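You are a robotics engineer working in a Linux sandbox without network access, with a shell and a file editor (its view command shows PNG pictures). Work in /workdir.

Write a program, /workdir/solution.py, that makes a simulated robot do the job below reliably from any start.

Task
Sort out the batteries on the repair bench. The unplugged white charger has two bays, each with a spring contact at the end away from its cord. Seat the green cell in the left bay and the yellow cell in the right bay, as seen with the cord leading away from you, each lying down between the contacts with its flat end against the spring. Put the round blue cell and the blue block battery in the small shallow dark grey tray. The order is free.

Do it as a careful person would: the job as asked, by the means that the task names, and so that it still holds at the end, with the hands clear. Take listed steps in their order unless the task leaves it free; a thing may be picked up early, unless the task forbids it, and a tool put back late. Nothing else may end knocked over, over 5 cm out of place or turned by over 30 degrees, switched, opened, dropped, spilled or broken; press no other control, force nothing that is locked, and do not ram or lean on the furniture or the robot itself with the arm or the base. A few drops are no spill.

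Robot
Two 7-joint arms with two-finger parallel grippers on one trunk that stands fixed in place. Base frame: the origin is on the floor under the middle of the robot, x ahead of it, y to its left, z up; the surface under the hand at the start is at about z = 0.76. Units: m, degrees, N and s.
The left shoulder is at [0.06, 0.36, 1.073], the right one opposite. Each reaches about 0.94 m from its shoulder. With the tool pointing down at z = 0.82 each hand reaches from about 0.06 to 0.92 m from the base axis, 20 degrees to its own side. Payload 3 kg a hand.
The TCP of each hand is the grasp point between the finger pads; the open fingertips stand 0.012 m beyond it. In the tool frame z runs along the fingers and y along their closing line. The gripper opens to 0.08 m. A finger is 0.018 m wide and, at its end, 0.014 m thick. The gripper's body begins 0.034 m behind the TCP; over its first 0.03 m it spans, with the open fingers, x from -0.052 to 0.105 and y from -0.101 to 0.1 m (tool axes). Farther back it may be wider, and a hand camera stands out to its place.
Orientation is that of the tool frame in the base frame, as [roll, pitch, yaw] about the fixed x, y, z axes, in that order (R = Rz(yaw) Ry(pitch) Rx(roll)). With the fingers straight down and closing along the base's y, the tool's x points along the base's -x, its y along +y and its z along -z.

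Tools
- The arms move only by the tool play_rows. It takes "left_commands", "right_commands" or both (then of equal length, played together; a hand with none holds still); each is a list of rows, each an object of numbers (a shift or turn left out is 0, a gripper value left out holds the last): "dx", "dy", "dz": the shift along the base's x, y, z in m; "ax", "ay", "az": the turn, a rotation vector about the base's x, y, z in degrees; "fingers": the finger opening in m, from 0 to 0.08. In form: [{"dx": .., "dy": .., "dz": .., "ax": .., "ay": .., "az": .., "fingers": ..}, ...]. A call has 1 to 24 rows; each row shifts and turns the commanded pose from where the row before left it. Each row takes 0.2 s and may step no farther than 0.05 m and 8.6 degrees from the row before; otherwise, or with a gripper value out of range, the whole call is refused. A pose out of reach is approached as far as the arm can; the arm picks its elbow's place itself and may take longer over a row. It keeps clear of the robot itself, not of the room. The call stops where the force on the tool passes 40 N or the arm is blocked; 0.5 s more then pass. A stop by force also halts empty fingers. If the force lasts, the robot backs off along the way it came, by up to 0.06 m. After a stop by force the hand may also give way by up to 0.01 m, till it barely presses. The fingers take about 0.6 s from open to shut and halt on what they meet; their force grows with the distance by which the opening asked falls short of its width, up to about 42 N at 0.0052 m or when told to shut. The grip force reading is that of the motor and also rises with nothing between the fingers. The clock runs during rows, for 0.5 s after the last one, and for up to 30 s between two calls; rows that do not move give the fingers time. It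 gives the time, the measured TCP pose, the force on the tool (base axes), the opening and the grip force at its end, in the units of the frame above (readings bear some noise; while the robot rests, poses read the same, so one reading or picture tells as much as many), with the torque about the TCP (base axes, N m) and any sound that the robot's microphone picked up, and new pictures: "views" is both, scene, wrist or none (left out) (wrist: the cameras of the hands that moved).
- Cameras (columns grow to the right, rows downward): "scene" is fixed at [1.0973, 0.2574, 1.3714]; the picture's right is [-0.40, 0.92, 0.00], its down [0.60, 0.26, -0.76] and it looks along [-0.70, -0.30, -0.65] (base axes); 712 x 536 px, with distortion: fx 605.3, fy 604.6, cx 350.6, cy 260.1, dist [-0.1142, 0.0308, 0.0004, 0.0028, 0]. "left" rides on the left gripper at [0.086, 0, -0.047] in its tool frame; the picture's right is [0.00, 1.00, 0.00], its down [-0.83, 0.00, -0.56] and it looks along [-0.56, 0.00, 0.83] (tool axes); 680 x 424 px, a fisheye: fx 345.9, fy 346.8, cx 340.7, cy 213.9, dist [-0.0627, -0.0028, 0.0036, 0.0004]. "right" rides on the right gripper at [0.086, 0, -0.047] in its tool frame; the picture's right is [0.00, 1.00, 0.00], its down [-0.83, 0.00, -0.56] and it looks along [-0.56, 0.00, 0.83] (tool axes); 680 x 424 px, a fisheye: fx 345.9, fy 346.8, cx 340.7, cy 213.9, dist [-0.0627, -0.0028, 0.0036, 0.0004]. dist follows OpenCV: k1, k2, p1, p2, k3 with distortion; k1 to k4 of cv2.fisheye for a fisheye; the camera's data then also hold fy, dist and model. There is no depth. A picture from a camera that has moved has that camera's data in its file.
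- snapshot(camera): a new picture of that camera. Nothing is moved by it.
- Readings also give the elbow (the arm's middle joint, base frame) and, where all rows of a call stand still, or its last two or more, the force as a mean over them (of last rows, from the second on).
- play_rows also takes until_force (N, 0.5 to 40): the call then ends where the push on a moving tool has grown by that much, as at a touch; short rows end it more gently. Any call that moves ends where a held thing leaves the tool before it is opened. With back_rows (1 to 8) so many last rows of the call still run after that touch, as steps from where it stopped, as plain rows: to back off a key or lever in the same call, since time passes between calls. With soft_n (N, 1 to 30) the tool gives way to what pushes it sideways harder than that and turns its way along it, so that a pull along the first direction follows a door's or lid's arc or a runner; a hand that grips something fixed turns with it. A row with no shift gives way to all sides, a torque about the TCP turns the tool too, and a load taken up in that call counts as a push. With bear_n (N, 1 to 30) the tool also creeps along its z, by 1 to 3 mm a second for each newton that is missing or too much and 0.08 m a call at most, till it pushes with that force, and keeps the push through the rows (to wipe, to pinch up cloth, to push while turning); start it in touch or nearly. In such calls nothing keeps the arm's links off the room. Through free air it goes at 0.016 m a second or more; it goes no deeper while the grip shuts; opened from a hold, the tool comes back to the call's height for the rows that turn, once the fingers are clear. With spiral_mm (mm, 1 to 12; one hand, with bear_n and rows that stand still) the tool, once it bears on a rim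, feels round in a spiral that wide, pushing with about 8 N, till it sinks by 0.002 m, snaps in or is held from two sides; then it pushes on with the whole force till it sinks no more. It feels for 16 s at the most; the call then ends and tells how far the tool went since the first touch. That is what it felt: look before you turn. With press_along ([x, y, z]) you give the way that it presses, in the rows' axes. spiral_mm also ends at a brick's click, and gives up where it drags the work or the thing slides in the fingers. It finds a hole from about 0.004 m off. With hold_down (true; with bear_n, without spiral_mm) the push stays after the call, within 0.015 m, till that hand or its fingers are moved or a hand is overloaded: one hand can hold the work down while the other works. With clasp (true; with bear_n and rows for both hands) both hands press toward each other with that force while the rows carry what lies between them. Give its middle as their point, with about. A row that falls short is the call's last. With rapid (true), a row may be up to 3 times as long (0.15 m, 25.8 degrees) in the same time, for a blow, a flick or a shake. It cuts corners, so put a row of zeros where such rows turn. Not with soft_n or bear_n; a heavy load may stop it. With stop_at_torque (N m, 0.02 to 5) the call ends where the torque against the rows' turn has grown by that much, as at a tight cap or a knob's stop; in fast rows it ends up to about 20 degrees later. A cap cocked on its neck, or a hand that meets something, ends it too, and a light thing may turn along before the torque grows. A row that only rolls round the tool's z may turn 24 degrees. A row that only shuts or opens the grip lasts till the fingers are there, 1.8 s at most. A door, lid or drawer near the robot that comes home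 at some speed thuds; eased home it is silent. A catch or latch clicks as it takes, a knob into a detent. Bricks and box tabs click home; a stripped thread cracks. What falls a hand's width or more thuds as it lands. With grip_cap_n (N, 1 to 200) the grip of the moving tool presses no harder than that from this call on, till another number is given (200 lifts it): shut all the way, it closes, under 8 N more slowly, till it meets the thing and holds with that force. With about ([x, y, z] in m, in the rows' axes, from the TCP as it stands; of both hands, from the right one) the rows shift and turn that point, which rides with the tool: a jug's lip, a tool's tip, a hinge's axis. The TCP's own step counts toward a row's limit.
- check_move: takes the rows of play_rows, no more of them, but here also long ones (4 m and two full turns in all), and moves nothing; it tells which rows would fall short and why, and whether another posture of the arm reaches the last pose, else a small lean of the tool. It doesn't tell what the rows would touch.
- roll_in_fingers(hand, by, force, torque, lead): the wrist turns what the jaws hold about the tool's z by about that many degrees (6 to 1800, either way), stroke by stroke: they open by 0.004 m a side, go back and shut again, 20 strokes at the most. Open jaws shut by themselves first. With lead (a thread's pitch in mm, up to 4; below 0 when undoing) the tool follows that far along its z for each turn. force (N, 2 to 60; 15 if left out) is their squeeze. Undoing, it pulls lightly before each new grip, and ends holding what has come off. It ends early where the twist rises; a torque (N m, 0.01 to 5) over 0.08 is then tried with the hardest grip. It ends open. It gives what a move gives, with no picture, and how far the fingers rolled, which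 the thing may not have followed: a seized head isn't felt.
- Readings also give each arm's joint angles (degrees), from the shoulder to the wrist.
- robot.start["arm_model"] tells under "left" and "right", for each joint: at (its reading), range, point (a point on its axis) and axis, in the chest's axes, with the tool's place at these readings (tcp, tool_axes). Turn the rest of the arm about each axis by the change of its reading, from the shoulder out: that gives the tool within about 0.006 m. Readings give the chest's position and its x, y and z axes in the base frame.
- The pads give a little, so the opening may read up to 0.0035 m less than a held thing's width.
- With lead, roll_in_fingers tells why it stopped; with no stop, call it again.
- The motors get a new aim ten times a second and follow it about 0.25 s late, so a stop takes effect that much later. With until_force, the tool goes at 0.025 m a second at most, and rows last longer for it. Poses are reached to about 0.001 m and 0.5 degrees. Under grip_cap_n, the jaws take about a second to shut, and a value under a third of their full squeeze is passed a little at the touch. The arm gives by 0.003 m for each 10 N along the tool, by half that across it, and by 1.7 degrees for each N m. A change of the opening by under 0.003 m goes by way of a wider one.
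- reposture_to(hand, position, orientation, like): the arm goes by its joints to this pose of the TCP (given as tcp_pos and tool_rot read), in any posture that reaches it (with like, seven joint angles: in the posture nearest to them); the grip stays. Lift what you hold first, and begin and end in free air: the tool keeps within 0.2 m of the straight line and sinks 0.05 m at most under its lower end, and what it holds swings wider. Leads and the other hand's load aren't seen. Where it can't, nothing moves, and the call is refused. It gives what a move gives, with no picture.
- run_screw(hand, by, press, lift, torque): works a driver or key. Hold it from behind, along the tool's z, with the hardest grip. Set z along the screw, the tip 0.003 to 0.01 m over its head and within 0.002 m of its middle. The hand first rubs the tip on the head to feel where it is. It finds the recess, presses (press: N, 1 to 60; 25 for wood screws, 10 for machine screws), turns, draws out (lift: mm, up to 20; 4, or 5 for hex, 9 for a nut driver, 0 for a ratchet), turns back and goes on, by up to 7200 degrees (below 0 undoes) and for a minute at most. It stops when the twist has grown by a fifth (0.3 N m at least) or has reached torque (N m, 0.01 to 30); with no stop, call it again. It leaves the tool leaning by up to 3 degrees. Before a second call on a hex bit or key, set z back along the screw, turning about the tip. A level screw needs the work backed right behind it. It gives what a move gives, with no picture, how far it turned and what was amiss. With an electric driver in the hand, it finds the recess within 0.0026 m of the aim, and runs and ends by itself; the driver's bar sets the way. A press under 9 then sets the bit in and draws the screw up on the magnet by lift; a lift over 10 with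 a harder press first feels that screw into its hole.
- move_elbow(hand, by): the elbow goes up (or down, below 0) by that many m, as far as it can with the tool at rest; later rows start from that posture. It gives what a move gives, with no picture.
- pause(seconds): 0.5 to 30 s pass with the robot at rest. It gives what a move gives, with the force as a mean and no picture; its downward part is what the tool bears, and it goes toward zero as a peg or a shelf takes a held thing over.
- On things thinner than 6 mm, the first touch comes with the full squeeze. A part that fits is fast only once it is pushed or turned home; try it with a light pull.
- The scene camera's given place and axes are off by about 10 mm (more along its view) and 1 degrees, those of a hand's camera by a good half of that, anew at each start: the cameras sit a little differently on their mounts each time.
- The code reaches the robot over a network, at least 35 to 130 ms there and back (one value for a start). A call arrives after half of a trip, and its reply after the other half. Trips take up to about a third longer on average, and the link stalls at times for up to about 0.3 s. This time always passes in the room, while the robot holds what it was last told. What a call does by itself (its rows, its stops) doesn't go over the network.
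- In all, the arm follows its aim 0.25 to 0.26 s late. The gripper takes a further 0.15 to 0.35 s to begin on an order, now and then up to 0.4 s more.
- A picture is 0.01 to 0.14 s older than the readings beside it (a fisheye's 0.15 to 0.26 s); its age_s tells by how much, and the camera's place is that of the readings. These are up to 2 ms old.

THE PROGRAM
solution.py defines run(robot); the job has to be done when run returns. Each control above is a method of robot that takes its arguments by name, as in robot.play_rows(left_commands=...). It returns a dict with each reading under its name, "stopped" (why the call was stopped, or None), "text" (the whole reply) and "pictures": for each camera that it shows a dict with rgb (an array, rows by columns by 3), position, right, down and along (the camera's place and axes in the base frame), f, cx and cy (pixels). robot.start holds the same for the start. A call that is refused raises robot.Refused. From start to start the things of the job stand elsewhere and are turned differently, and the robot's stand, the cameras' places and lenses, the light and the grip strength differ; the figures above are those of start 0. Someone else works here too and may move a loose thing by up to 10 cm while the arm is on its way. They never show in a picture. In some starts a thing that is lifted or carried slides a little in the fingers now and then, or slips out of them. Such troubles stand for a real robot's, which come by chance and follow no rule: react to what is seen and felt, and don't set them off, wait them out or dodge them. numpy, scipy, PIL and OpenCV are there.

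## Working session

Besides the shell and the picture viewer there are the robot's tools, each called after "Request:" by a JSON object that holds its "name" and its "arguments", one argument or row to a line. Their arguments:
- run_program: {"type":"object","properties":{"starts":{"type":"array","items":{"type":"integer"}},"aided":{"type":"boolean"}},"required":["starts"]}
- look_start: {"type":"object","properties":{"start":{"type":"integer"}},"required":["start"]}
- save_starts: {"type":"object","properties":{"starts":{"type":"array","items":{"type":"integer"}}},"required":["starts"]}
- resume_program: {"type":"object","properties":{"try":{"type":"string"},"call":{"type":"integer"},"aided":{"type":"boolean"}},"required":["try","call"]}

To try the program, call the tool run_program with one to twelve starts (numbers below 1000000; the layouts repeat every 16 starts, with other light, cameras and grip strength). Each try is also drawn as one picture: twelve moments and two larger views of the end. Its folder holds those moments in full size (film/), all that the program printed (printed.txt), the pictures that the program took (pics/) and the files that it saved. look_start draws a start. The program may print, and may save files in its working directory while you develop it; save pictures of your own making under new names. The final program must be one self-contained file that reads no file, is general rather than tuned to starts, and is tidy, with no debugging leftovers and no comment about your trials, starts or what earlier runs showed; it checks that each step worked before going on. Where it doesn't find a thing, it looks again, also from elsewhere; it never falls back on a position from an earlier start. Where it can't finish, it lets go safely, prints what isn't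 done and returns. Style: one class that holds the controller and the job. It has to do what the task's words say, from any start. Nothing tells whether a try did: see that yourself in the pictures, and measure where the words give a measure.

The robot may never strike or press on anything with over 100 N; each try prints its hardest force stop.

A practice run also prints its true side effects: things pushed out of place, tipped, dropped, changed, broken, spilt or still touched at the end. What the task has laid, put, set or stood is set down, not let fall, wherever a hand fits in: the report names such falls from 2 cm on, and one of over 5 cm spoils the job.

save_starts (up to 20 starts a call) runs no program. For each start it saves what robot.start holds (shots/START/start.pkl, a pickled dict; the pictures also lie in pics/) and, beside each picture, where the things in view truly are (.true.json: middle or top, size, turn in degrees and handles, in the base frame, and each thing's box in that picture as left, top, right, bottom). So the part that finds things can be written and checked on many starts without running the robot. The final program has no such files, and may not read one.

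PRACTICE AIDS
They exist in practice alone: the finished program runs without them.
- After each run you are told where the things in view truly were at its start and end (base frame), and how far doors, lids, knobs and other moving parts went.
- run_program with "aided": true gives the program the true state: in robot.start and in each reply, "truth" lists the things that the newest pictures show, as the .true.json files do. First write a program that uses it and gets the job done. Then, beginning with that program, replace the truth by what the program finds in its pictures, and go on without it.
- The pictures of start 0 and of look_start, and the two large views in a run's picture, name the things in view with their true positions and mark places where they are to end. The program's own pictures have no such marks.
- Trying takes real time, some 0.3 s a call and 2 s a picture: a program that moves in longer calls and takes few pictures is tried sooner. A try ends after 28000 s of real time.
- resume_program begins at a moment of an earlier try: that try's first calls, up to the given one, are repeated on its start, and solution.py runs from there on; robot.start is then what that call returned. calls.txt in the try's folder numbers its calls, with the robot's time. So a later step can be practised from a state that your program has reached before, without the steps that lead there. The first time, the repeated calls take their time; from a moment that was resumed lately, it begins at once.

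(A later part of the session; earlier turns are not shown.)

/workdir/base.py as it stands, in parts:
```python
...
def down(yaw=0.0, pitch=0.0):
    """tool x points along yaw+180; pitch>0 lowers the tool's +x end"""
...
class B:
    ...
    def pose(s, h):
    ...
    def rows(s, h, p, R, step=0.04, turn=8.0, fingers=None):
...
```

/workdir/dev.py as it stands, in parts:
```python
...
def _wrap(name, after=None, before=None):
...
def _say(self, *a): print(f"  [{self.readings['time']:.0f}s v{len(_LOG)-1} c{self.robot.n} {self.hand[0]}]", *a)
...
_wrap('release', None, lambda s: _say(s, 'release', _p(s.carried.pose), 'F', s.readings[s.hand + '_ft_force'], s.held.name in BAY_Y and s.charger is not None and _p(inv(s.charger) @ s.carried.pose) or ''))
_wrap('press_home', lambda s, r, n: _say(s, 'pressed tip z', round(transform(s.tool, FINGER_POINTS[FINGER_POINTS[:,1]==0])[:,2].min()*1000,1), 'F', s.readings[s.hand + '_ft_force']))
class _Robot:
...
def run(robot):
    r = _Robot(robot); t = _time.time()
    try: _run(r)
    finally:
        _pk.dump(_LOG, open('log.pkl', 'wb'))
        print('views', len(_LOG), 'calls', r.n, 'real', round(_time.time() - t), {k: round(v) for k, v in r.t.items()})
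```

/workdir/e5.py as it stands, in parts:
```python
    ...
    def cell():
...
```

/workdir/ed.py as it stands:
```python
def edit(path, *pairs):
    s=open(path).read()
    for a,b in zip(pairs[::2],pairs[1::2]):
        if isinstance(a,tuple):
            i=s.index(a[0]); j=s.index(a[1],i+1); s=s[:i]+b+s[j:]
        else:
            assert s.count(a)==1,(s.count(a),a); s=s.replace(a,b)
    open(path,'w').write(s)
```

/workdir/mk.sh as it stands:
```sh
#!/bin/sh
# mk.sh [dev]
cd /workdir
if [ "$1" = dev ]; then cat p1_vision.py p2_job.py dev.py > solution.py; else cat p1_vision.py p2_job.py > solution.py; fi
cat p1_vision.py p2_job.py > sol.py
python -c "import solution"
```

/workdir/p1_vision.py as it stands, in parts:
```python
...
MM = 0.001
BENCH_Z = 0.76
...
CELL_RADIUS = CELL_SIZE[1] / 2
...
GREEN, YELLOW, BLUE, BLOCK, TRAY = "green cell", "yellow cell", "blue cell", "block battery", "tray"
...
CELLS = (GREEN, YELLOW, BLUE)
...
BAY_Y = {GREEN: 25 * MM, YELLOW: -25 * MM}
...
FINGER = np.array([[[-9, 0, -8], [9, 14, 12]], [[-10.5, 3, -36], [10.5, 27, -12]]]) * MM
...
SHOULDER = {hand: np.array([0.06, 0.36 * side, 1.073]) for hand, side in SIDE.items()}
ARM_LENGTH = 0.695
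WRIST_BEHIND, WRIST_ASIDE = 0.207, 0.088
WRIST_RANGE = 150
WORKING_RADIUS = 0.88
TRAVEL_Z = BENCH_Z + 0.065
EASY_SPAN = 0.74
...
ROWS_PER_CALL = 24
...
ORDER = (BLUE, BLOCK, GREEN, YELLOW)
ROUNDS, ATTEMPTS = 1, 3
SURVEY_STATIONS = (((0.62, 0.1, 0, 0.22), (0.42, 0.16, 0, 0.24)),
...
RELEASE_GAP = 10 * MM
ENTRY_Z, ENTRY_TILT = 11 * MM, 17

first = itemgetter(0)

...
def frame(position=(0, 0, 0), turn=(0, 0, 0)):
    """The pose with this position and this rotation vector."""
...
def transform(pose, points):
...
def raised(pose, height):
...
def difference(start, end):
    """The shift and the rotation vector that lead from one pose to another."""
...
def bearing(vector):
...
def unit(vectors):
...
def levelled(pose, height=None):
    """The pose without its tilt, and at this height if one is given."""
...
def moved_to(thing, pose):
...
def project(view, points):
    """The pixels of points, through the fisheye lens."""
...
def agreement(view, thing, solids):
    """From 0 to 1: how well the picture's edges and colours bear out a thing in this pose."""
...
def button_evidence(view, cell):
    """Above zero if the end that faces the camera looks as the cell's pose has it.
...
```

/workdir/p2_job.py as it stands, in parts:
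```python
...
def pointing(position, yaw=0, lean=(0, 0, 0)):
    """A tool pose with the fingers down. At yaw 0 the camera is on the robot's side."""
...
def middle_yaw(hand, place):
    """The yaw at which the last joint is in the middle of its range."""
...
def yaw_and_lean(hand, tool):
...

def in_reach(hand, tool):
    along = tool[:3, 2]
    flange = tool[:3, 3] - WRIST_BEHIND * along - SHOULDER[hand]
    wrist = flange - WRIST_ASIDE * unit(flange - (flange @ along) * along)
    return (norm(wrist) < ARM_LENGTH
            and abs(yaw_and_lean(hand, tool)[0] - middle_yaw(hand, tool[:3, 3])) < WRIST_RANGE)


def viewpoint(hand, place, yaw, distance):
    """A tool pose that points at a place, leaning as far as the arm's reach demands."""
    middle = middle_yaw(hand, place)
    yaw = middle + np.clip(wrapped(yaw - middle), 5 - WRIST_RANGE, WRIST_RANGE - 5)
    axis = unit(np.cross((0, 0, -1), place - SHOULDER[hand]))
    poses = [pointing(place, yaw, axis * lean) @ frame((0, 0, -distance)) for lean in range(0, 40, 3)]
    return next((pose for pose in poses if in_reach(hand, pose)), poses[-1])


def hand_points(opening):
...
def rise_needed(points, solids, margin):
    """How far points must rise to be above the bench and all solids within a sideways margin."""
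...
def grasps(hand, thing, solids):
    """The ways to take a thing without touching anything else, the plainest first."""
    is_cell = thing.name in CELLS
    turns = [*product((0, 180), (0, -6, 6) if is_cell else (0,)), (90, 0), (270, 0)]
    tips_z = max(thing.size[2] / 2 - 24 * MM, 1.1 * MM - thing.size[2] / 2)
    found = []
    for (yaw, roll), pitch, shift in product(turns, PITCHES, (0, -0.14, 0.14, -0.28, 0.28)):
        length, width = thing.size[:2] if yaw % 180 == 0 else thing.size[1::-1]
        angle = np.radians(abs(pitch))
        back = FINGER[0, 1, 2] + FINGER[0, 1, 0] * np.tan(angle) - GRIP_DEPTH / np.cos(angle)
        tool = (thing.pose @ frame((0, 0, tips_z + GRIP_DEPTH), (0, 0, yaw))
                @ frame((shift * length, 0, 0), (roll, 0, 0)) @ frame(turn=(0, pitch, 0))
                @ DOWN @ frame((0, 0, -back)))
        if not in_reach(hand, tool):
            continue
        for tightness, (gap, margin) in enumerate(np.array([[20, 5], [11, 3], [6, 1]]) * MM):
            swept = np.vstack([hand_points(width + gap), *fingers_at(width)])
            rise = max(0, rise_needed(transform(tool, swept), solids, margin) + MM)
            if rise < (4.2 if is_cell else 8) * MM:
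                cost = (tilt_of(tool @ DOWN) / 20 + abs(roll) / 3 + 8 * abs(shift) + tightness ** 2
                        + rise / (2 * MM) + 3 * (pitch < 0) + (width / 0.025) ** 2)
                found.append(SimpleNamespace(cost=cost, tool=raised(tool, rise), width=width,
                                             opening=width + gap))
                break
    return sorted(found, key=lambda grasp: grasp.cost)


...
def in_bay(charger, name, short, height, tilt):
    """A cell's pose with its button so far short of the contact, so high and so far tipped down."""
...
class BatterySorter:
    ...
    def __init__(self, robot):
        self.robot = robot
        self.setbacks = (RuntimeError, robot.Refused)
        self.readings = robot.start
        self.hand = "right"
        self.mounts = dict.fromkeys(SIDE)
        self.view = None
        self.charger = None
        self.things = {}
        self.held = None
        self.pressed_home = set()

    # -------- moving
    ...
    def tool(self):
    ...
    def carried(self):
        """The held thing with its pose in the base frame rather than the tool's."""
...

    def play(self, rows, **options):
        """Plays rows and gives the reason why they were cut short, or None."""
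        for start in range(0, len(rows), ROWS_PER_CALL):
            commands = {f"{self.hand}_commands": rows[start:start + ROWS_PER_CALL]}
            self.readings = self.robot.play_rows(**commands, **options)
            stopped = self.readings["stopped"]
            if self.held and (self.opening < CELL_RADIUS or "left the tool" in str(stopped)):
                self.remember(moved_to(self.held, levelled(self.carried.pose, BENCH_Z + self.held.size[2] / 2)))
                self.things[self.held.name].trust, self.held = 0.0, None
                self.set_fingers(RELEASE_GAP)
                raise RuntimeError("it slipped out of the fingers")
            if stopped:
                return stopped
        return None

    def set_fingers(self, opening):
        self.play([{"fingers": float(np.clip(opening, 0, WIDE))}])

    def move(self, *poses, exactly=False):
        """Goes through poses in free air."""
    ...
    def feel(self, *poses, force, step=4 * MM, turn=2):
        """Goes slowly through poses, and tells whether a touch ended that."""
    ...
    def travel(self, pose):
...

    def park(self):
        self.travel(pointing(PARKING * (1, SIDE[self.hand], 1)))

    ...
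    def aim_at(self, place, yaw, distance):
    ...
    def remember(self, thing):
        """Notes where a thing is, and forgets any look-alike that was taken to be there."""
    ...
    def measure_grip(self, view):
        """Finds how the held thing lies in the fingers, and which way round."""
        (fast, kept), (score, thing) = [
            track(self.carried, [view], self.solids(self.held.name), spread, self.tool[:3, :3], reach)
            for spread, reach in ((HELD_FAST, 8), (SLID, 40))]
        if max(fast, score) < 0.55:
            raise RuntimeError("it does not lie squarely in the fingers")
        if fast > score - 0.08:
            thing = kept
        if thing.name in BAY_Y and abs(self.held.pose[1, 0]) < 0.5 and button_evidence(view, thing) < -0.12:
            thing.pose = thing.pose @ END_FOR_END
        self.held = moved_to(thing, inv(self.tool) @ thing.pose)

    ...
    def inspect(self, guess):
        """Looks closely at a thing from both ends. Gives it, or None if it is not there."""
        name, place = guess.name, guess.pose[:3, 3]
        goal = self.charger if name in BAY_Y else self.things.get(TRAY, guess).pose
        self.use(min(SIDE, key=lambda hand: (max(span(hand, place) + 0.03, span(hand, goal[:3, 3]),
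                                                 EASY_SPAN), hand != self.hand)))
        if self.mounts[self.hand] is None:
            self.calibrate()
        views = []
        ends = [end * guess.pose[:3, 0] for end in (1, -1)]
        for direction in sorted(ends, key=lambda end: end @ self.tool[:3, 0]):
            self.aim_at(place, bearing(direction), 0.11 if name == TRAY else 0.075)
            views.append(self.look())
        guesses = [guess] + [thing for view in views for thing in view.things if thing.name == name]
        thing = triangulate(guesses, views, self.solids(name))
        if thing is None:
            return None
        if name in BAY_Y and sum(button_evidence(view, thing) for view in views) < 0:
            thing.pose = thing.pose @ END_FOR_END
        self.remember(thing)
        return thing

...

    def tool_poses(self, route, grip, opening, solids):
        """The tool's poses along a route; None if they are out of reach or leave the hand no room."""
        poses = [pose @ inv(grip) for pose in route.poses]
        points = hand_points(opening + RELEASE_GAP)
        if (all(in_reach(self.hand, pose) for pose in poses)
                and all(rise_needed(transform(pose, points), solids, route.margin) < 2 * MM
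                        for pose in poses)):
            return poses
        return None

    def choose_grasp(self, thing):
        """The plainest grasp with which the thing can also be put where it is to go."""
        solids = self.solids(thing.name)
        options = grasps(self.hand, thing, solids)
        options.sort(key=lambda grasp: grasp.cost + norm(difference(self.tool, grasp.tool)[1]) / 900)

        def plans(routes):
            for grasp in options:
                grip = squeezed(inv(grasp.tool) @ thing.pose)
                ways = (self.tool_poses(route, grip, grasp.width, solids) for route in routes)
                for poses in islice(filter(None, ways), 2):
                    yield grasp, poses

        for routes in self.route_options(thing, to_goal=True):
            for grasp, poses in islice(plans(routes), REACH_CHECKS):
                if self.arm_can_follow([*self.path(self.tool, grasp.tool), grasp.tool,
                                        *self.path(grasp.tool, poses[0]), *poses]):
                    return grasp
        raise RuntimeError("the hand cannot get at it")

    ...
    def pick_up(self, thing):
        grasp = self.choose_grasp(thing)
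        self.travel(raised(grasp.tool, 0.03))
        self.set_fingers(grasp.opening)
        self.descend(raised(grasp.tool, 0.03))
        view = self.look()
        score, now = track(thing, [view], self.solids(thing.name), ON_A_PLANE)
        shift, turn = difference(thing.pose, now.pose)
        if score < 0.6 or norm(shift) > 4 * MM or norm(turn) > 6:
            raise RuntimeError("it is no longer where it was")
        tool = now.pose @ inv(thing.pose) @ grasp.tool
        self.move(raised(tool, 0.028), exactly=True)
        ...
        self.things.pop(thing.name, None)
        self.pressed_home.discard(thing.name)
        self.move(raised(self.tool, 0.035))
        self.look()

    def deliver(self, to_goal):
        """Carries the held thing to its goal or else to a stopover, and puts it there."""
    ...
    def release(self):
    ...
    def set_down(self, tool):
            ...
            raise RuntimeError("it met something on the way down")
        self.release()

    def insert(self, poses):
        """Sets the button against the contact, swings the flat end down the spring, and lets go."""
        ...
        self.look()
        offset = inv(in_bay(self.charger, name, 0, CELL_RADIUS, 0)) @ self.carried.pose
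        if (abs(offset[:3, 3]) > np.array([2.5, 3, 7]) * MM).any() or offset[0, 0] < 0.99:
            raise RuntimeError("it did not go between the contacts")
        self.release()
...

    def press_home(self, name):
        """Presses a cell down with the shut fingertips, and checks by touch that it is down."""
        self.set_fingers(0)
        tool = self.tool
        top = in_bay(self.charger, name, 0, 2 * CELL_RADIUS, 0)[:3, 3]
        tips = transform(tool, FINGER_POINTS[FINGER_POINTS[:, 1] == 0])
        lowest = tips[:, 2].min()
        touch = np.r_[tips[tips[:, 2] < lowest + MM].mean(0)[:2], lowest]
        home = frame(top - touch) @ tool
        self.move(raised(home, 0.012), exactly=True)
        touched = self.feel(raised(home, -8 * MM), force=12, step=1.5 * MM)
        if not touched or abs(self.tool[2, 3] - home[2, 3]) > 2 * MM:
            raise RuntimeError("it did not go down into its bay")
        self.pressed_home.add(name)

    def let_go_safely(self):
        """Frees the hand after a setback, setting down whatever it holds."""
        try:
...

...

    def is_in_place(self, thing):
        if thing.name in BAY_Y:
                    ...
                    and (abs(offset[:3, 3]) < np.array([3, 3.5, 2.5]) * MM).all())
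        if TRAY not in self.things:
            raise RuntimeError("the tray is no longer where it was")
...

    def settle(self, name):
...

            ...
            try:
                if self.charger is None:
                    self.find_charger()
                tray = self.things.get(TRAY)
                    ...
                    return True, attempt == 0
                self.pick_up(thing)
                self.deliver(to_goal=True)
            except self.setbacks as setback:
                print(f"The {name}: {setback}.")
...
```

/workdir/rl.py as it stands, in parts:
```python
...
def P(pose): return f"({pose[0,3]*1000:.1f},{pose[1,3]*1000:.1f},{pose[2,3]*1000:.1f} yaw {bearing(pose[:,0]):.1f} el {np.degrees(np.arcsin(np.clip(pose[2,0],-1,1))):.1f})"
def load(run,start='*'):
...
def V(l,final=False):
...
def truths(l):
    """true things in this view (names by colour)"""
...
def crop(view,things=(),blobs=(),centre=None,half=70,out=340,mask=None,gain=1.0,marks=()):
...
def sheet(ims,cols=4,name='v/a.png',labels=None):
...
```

View /workdir/v/a.png

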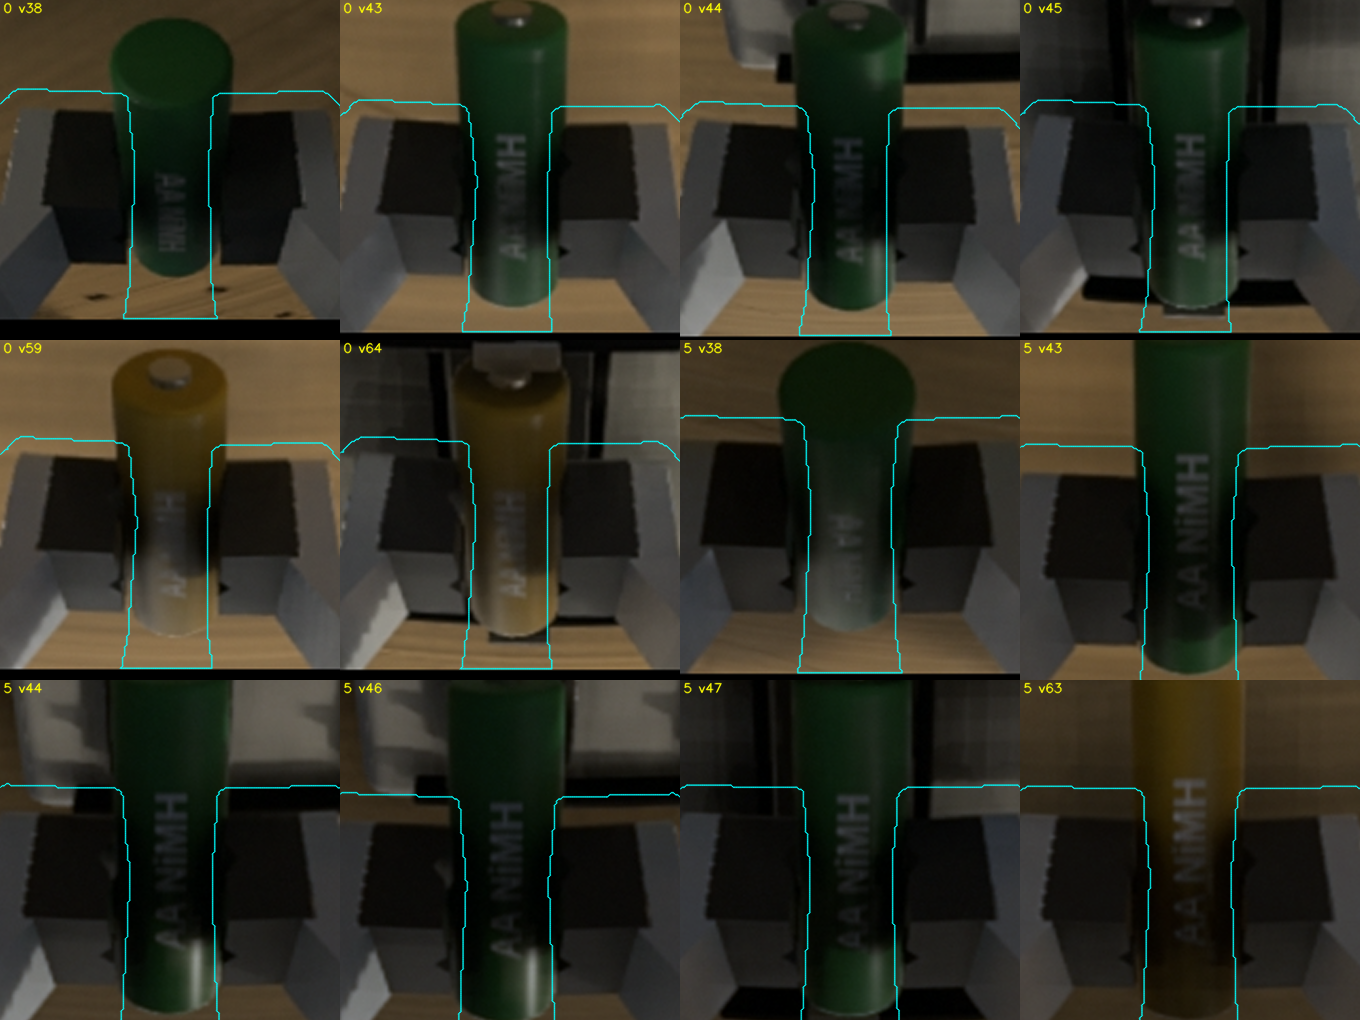

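```bash
cd /workdir && cat > q1.py <<'E'
from rl import *
ims=[];lab=[]
def marks(v,cell):
    end = np.sign((v.pose[:3, 3] - cell.pose[:3, 3]) @ cell.pose[:3, 0])
    out=[]
    for proud,radii,angles in ((0.8*MM,(0.7*MM,1.6*MM),range(0,360,45)),(0,(4.7*MM,5.5*MM),range(-15,196,15))):
        out+= [(end * (cell.size[0] / 2 + proud), radius * np.cos(angle), radius * np.sin(angle)) for radius in radii for angle in np.radians(angles)]
    return project(v,transform(cell.pose,out)), project(v,transform(cell.pose,(end*cell.size[0]/2,0,0)))
for st,idx in ((0,(43,44,)),(5,(43,46))):
    L=load(10,st)
    for i in idx:
        l=L[i]; v=V(l); t=moved_to(l['held'],l['tool']@l['held'].pose)
        m,c=marks(v,t)
        ims.append(crop(v,[t],centre=c,half=50,marks=m,gain=1.8)); lab.append(f'{st} v{i}')
for st,idx,name,k in ((0,(46,47),GREEN,0),(5,(48,49),GREEN,0),(0,(51,52),YELLOW,1),(5,(55,56),YELLOW,1)):
    L=load(10,st)
    for i in idx:
        l=L[i]; v=V(l); t=L[idx[1]+1]['things'][name]
        tr=min((x for x in truths(l) if x[0]=='cell'),key=lambda x:norm(x[1][:3,3]-t.pose[:3,3]))
        print(st,i,P(t.pose),P(tr[1]))
        ims.append(crop(v,[t],half=50,gain=1.5)); lab.append(f'{st} v{i}')
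sheet(ims,4,labels=lab)
E
python q1.py
```

```text
0 46 (756.3,-24.6,799.7 yaw 179.7 el -0.6) (758.0,-25.0,797.0 yaw 0.0 el 0.0)
0 47 (756.3,-24.6,799.7 yaw 179.7 el -0.6) (758.0,-25.0,797.0 yaw 0.0 el 0.0)
5 48 (805.7,74.5,800.3 yaw 179.4 el 0.6) (809.0,74.0,793.0 yaw -1.0 el 0.0)
5 49 (805.7,74.5,800.3 yaw 179.4 el 0.6) (809.0,74.0,793.0 yaw -1.0 el 0.0)
0 51 (707.6,-180.2,770.5 yaw -179.9 el 3.4) (710.0,-180.0,767.0 yaw 0.0 el 0.0)
0 52 (707.6,-180.2,770.5 yaw -179.9 el 3.4) (710.0,-180.0,767.0 yaw 0.0 el 0.0)
5 55 (756.7,-79.6,769.6 yaw -179.9 el 1.9) (760.0,-80.0,767.0 yaw 0.0 el 0.0)
5 56 (756.7,-79.6,769.6 yaw -179.9 el 1.9) (760.0,-80.0,767.0 yaw 0.0 el 0.0)
```

View /workdir/v/a.png

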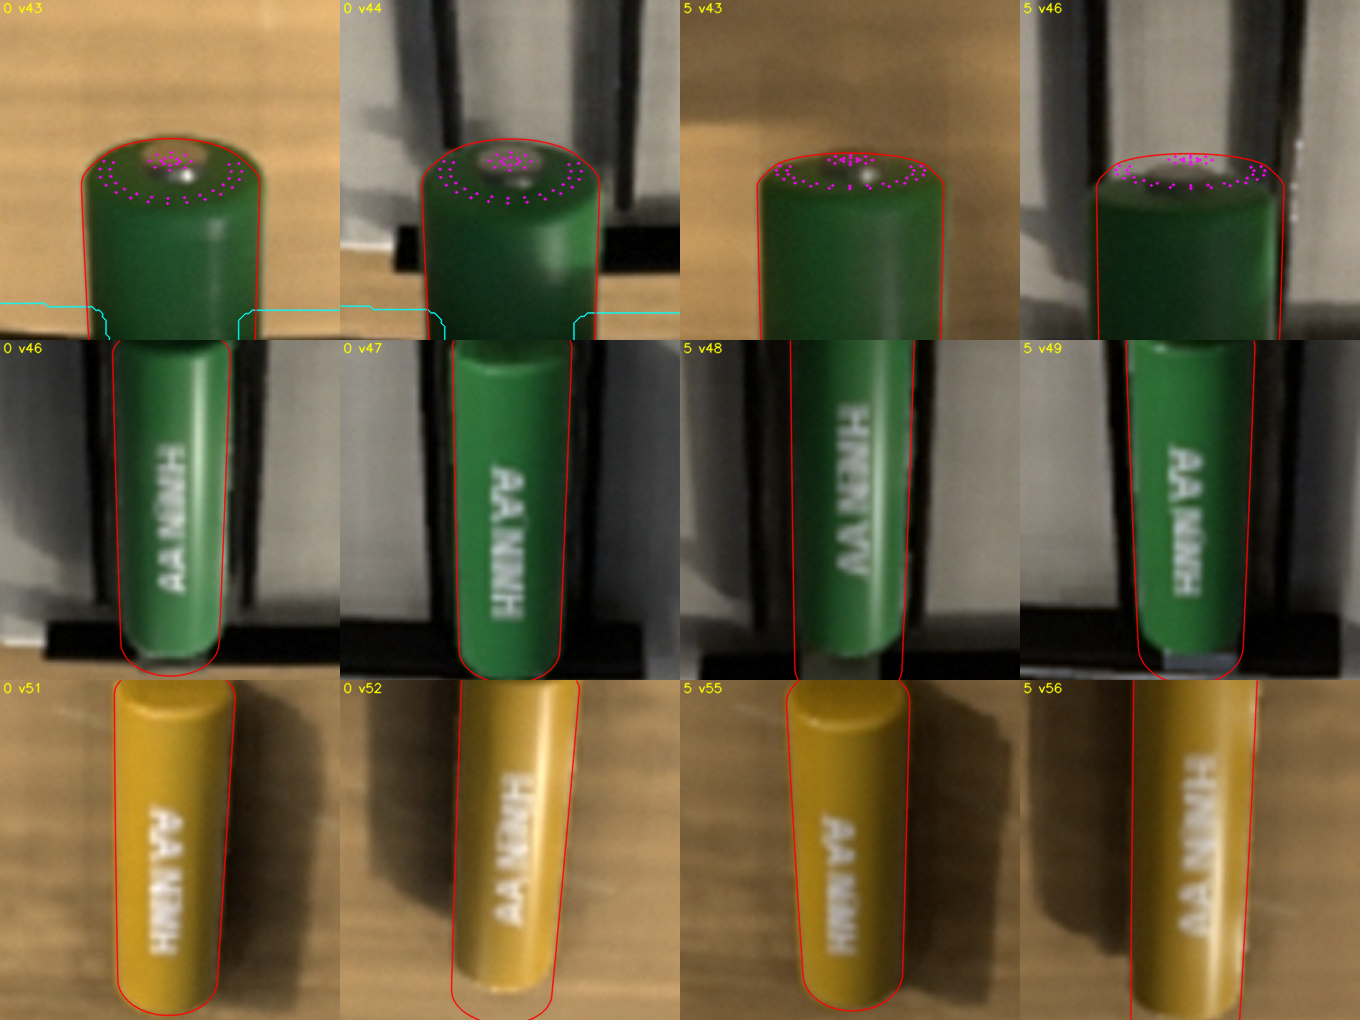

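```bash
cd /workdir && cat > q1.py <<'E'
from rl import *
ims=[];lab=[]
for st,idx,name,k in ((0,(46,47),GREEN,0),(5,(48,49),GREEN,0),(0,(51,52),YELLOW,1),(5,(55,56),YELLOW,1),(0,(35,36),GREEN,0),(5,(20,21),BLOCK,0)):
    L=load(10,st)
    for i in idx:
        l=L[i]; v=V(l); t=L[idx[1]+1]['things'][name]
        tr=min((x for x in truths(l) if x[0]==('cell' if name in CELLS else name)),key=lambda x:norm(x[1][:3,3]-t.pose[:3,3]))
        T=moved_to(t,tr[1]@frame((-0.7*MM,0,0)) if name in CELLS else levelled(tr[1],BENCH_Z+.0225))
        print(st,i,P(t.pose),P(tr[1]),agreement(v,t,{}),agreement(v,T,{}),tr[2].get('size'))
        ims.append(crop(v,[T],half=70,gain=1.5)); lab.append(f'{st} v{i}')
sheet(ims,4,labels=lab)
E
python q1.py
```

```text
0 46 (756.3,-24.6,799.7 yaw 179.7 el -0.6) (758.0,-25.0,797.0 yaw 0.0 el 0.0) 0.8998540013101368 0.9351652953047801 [0.014, 0.05, 0.014]
0 47 (756.3,-24.6,799.7 yaw 179.7 el -0.6) (758.0,-25.0,797.0 yaw 0.0 el 0.0) 0.991015350818634 0.931618335760302 [0.014, 0.05, 0.014]
5 48 (805.7,74.5,800.3 yaw 179.4 el 0.6) (809.0,74.0,793.0 yaw -1.0 el 0.0) 0.8946794497221532 0.8427012826531453 [0.014, 0.05, 0.014]
5 49 (805.7,74.5,800.3 yaw 179.4 el 0.6) (809.0,74.0,793.0 yaw -1.0 el 0.0) 0.9286837648734098 0.8518155209071487 [0.014, 0.05, 0.014]
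0 51 (707.6,-180.2,770.5 yaw -179.9 el 3.4) (710.0,-180.0,767.0 yaw 0.0 el 0.0) 0.9323165075584233 0.8394160999794639 [0.014, 0.05, 0.014]
0 52 (707.6,-180.2,770.5 yaw -179.9 el 3.4) (710.0,-180.0,767.0 yaw 0.0 el 0.0) 0.7396730350426064 0.9231622673220492 [0.014, 0.05, 0.014]
5 55 (756.7,-79.6,769.6 yaw -179.9 el 1.9) (760.0,-80.0,767.0 yaw 0.0 el 0.0) 0.8851167525847752 0.8195414367351267 [0.014, 0.05, 0.014]
5 56 (756.7,-79.6,769.6 yaw -179.9 el 1.9) (760.0,-80.0,767.0 yaw 0.0 el 0.0) 0.7546484406833988 0.8822542032599449 [0.014, 0.05, 0.014]
0 35 (717.1,187.4,767.0 yaw -39.2 el 0.0) (717.0,187.0,767.0 yaw -39.0 el 0.0) 0.9940408218403657 0.9469608340660732 [0.014, 0.05, 0.014]
0 36 (717.1,187.4,767.0 yaw -39.2 el 0.0) (717.0,187.0,767.0 yaw -39.0 el 0.0) 0.9935178558031718 0.9727875697122763 [0.014, 0.05, 0.014]
5 20 (730.0,280.8,782.5 yaw 39.6 el 0.0) (731.0,281.0,784.0 yaw 40.0 el 0.0) 0.9794740438461303 0.8817466190954051 [0.026, 0.018, 0.048]
5 21 (730.0,280.8,782.5 yaw 39.6 el 0.0) (731.0,281.0,784.0 yaw 40.0 el 0.0) 0.66897786 0.66621095 [0.026, 0.018, 0.048]
```

View /workdir/v/a.png

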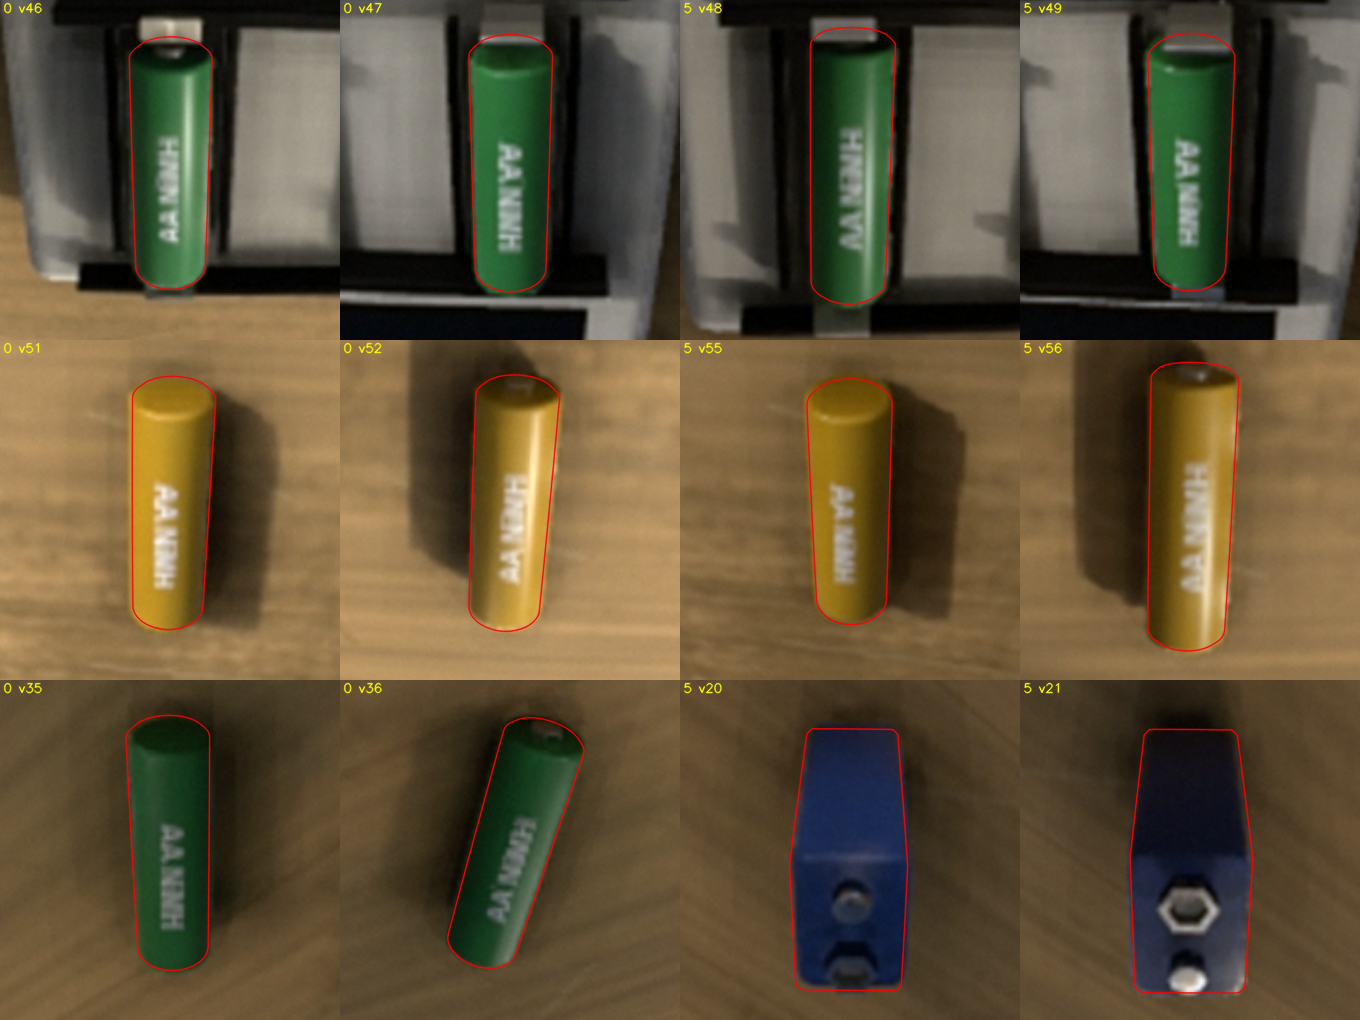

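```bash
cd /workdir && cp p1_vision.py old1_v1.py && cp p2_job.py old2_v1.py && python - <<'E'
from ed import edit
edit('p1_vision.py',
"ROUNDS, ATTEMPTS = 1, 3","ROUNDS, ATTEMPTS = 1, 5",
"WRIST_RANGE = 150\n","WRIST_RANGE = 150\nSHOULDER_RANGE = 100\n",
"ENTRY_Z, ENTRY_TILT = 11 * MM, 17\n","ENTRY_Z, ENTRY_TILT = 11 * MM, 17\nSLIPPED = \"left the tool\"\n",
)
edit('p2_job.py',
("def in_reach(","def viewpoint"),'''def in_reach(hand, tool, spare=0.0):
    """Whether the arm reaches a pose, with this share of its length and its twist to spare."""
    along = tool[:3, 2]
    flange = tool[:3, 3] - WRIST_BEHIND * along - SHOULDER[hand]
    wrist = flange - WRIST_ASIDE * unit(flange - (flange @ along) * along)
    twist = yaw_and_lean(hand, tool)[0] - middle_yaw(hand, tool[:3, 3])
    return max(norm(wrist) / ARM_LENGTH, abs(twist) / WRIST_RANGE) < 1 - spare


''',
"        if not in_reach(hand, tool):\n            continue","        if not in_reach(hand, tool, 0.005):\n            continue",
("    def play(self","    def set_fingers"),'''    def play(self, rows, **options):
        """Plays rows and gives the reason why they were cut short, or None."""
        for start in range(0, len(rows), ROWS_PER_CALL):
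            commands = {f"{self.hand}_commands": rows[start:start + ROWS_PER_CALL]}
            self.readings = self.robot.play_rows(**commands, **options)
            stopped = self.readings["stopped"]
            if self.held and (self.opening < CELL_RADIUS or SLIPPED in str(stopped)):
                fallen, self.held = self.carried, None
                fallen.pose, fallen.trust = levelled(fallen.pose, BENCH_Z + fallen.size[2] / 2), 0.0
                self.remember(fallen)
                self.set_fingers(RELEASE_GAP)
                raise RuntimeError("it slipped out of the fingers")
            if stopped:
                return stopped
        return None

''',
"""            if stopped:
                raise RuntimeError(f"the arm was stopped: {stopped}")
            poses = poses[-1:]
            shift, rotation = map(norm, difference(self.tool, poses[0]))
            if not exactly or shift > 0.01 or (shift < 0.6 * MM and rotation < 0.6):
                break
""","""            if stopped and SLIPPED not in stopped:
                raise RuntimeError(f"the arm was stopped: {stopped}")
            shift, rotation = map(norm, difference(self.tool, poses[-1]))
            if not stopped:
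                poses = poses[-1:]
                if not exactly or shift > 0.01 or (shift < 0.6 * MM and rotation < 0.6):
                    break
""",
"""    def park(self):
""",'''    def unwind(self):
        """Takes the arm back to its first posture if its shoulder has wound up."""
        angles = self.readings[f"{self.hand}_joint angles"]
        if max(abs(angles[0]), abs(angles[2])) > SHOULDER_RANGE:
            start = {key: self.robot.start[f"{self.hand}_{key}"]
                     for key in ("tcp_pos", "tool_rot", "joint angles")}
            self.travel(pointing(start["tcp_pos"]))
            self.readings = self.robot.reposture_to(
                hand=self.hand, position=start["tcp_pos"], orientation=start["tool_rot"],
                like=start["joint angles"])

    def park(self):
''',
"""        views = []
        ends = [end""","""        views = []
        stand_off, distance = (0, 0.11) if name == TRAY else (0.035, 0.075)
        ends = [end""",
"self.aim_at(place, bearing(direction), 0.11 if name == TRAY else 0.075)","self.aim_at(place - stand_off * direction, bearing(direction), distance)",
("    def tool_poses(","    def choose_grasp"),'''    def tool_poses(self, route, grip, opening, solids, spare=0.0):
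        """The tool's poses along a route, if they are in reach and leave the hand room."""
        poses = [pose @ inv(grip) for pose in route.poses]
        points = hand_points(opening + RELEASE_GAP)
        rises = (rise_needed(transform(pose, points), solids, route.margin) for pose in poses)
        if all(in_reach(self.hand, pose, spare) for pose in poses) and max(rises) < 2 * MM:
            return poses
        return None

''',
"self.tool_poses(route, grip, grasp.width, solids) for","self.tool_poses(route, grip, grasp.width, solids, 0.012) for",
"""        self.pressed_home = set()
""","""        self.inserted, self.pressed_home = set(), set()
""",
"""        self.pressed_home.discard(thing.name)
""","""        self.inserted.discard(thing.name)
        self.pressed_home.discard(thing.name)
""",
"""        self.release()
        self.press_home(name)
""","""        self.inserted.add(name)
        self.release()
        self.press_home(name)
""",
("    def press_home(","    def let_go_safely"),'''    def press_home(self, name):
        """Presses a cell down with the shut fingertips, and checks by touch that it is down."""
        top = in_bay(self.charger, name, 0, 2 * CELL_RADIUS, 0)
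        yaw = 180 if self.tool[:3, 0] @ top[:3, 0] > 0 else 0
        homes = [top @ frame(turn=(0, -lean, 0)) @ frame((FINGER[0, 1, 0] * (lean > 0), 0, 0))
                 @ pointing((0, 0, FINGER[0, 1, 2]), yaw) for lean in range(0, 36, 5)]
        home = next((pose for pose in homes if in_reach(self.hand, pose, 0.012)), homes[-1])
        self.set_fingers(0)
        self.travel(home)
        self.move(raised(home, 0.014), exactly=True)
        touched = self.feel(raised(home, -8 * MM), force=12, step=1.5 * MM)
        if not touched or abs(self.tool[2, 3] - home[2, 3]) > 2 * MM:
            raise RuntimeError("it did not go down into its bay")
        self.pressed_home.add(name)

''',
("    def is_in_place(","        if TRAY not in self.things"),'''    def is_between_contacts(self, cell, within):
        """Whether a cell lies along its bay, so near to the bay's floor."""
        offset = inv(in_bay(self.charger, cell.name, 0, CELL_RADIUS, 0)) @ cell.pose
        return abs(offset[0, 0]) > 0.99 and (abs(offset[:3, 3]) < (3 * MM, 3 * MM, within)).all()

    def is_in_place(self, thing):
        if thing.name in BAY_Y:
            return thing.name in self.pressed_home and self.is_between_contacts(thing, 9 * MM)
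''',
"""        offset = inv(in_bay(self.charger, name, 0, CELL_RADIUS, 0)) @ self.carried.pose
        if (abs(offset[:3, 3]) > np.array([2.5, 3, 7]) * MM).any() or offset[0, 0] < 0.99:
""","""        if not self.is_between_contacts(self.carried, 7 * MM):
""",
"""            try:
                if self.charger is None:""","""            try:
                self.unwind()
                if self.charger is None:""",
"""                self.pick_up(thing)
                self.deliver(to_goal=True)
""","""                if name in self.inserted and self.is_between_contacts(thing, 9 * MM):
                    self.press_home(name)
                else:
                    self.pick_up(thing)
                    self.deliver(to_goal=True)
""",
"button_evidence(view, thing) < -0.12:","button_evidence(view, thing) < -0.2:",
)
edit('dev.py',
"_wrap('press_home'","_wrap('feel', lambda s, r, *a, **k: k['force'] in (10, 12) and _say(s, '  feel', k['force'], r, 'left', np.round((s.tool - a[-1])[:3,3]*1000,1)))\n_wrap('press_home'",
"""        print('views', len(_LOG)""","""        print('.\\n' * 30 + 'views', len(_LOG)""")
E
./mk.sh dev
```

```text
(no output)
```

```bash
cd /workdir && python - <<'E'
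from ed import edit
edit('p2_job.py',
"""        homes = [top @ frame(turn=(0, -lean, 0)) @ frame((FINGER[0, 1, 0] * (lean > 0), 0, 0))
                 @ pointing((0, 0, FINGER[0, 1, 2]), yaw) for lean in range(0, 36, 5)]
""","""        edge, _, length = FINGER[0, 1]
        homes = [top @ frame(turn=(0, -lean, 0)) @ pointing((edge * np.sign(lean), 0, length), yaw)
                 for lean in sorted(range(-35, 36, 5), key=abs)]
""")
E
./mk.sh dev
```

```text
(no output)
```

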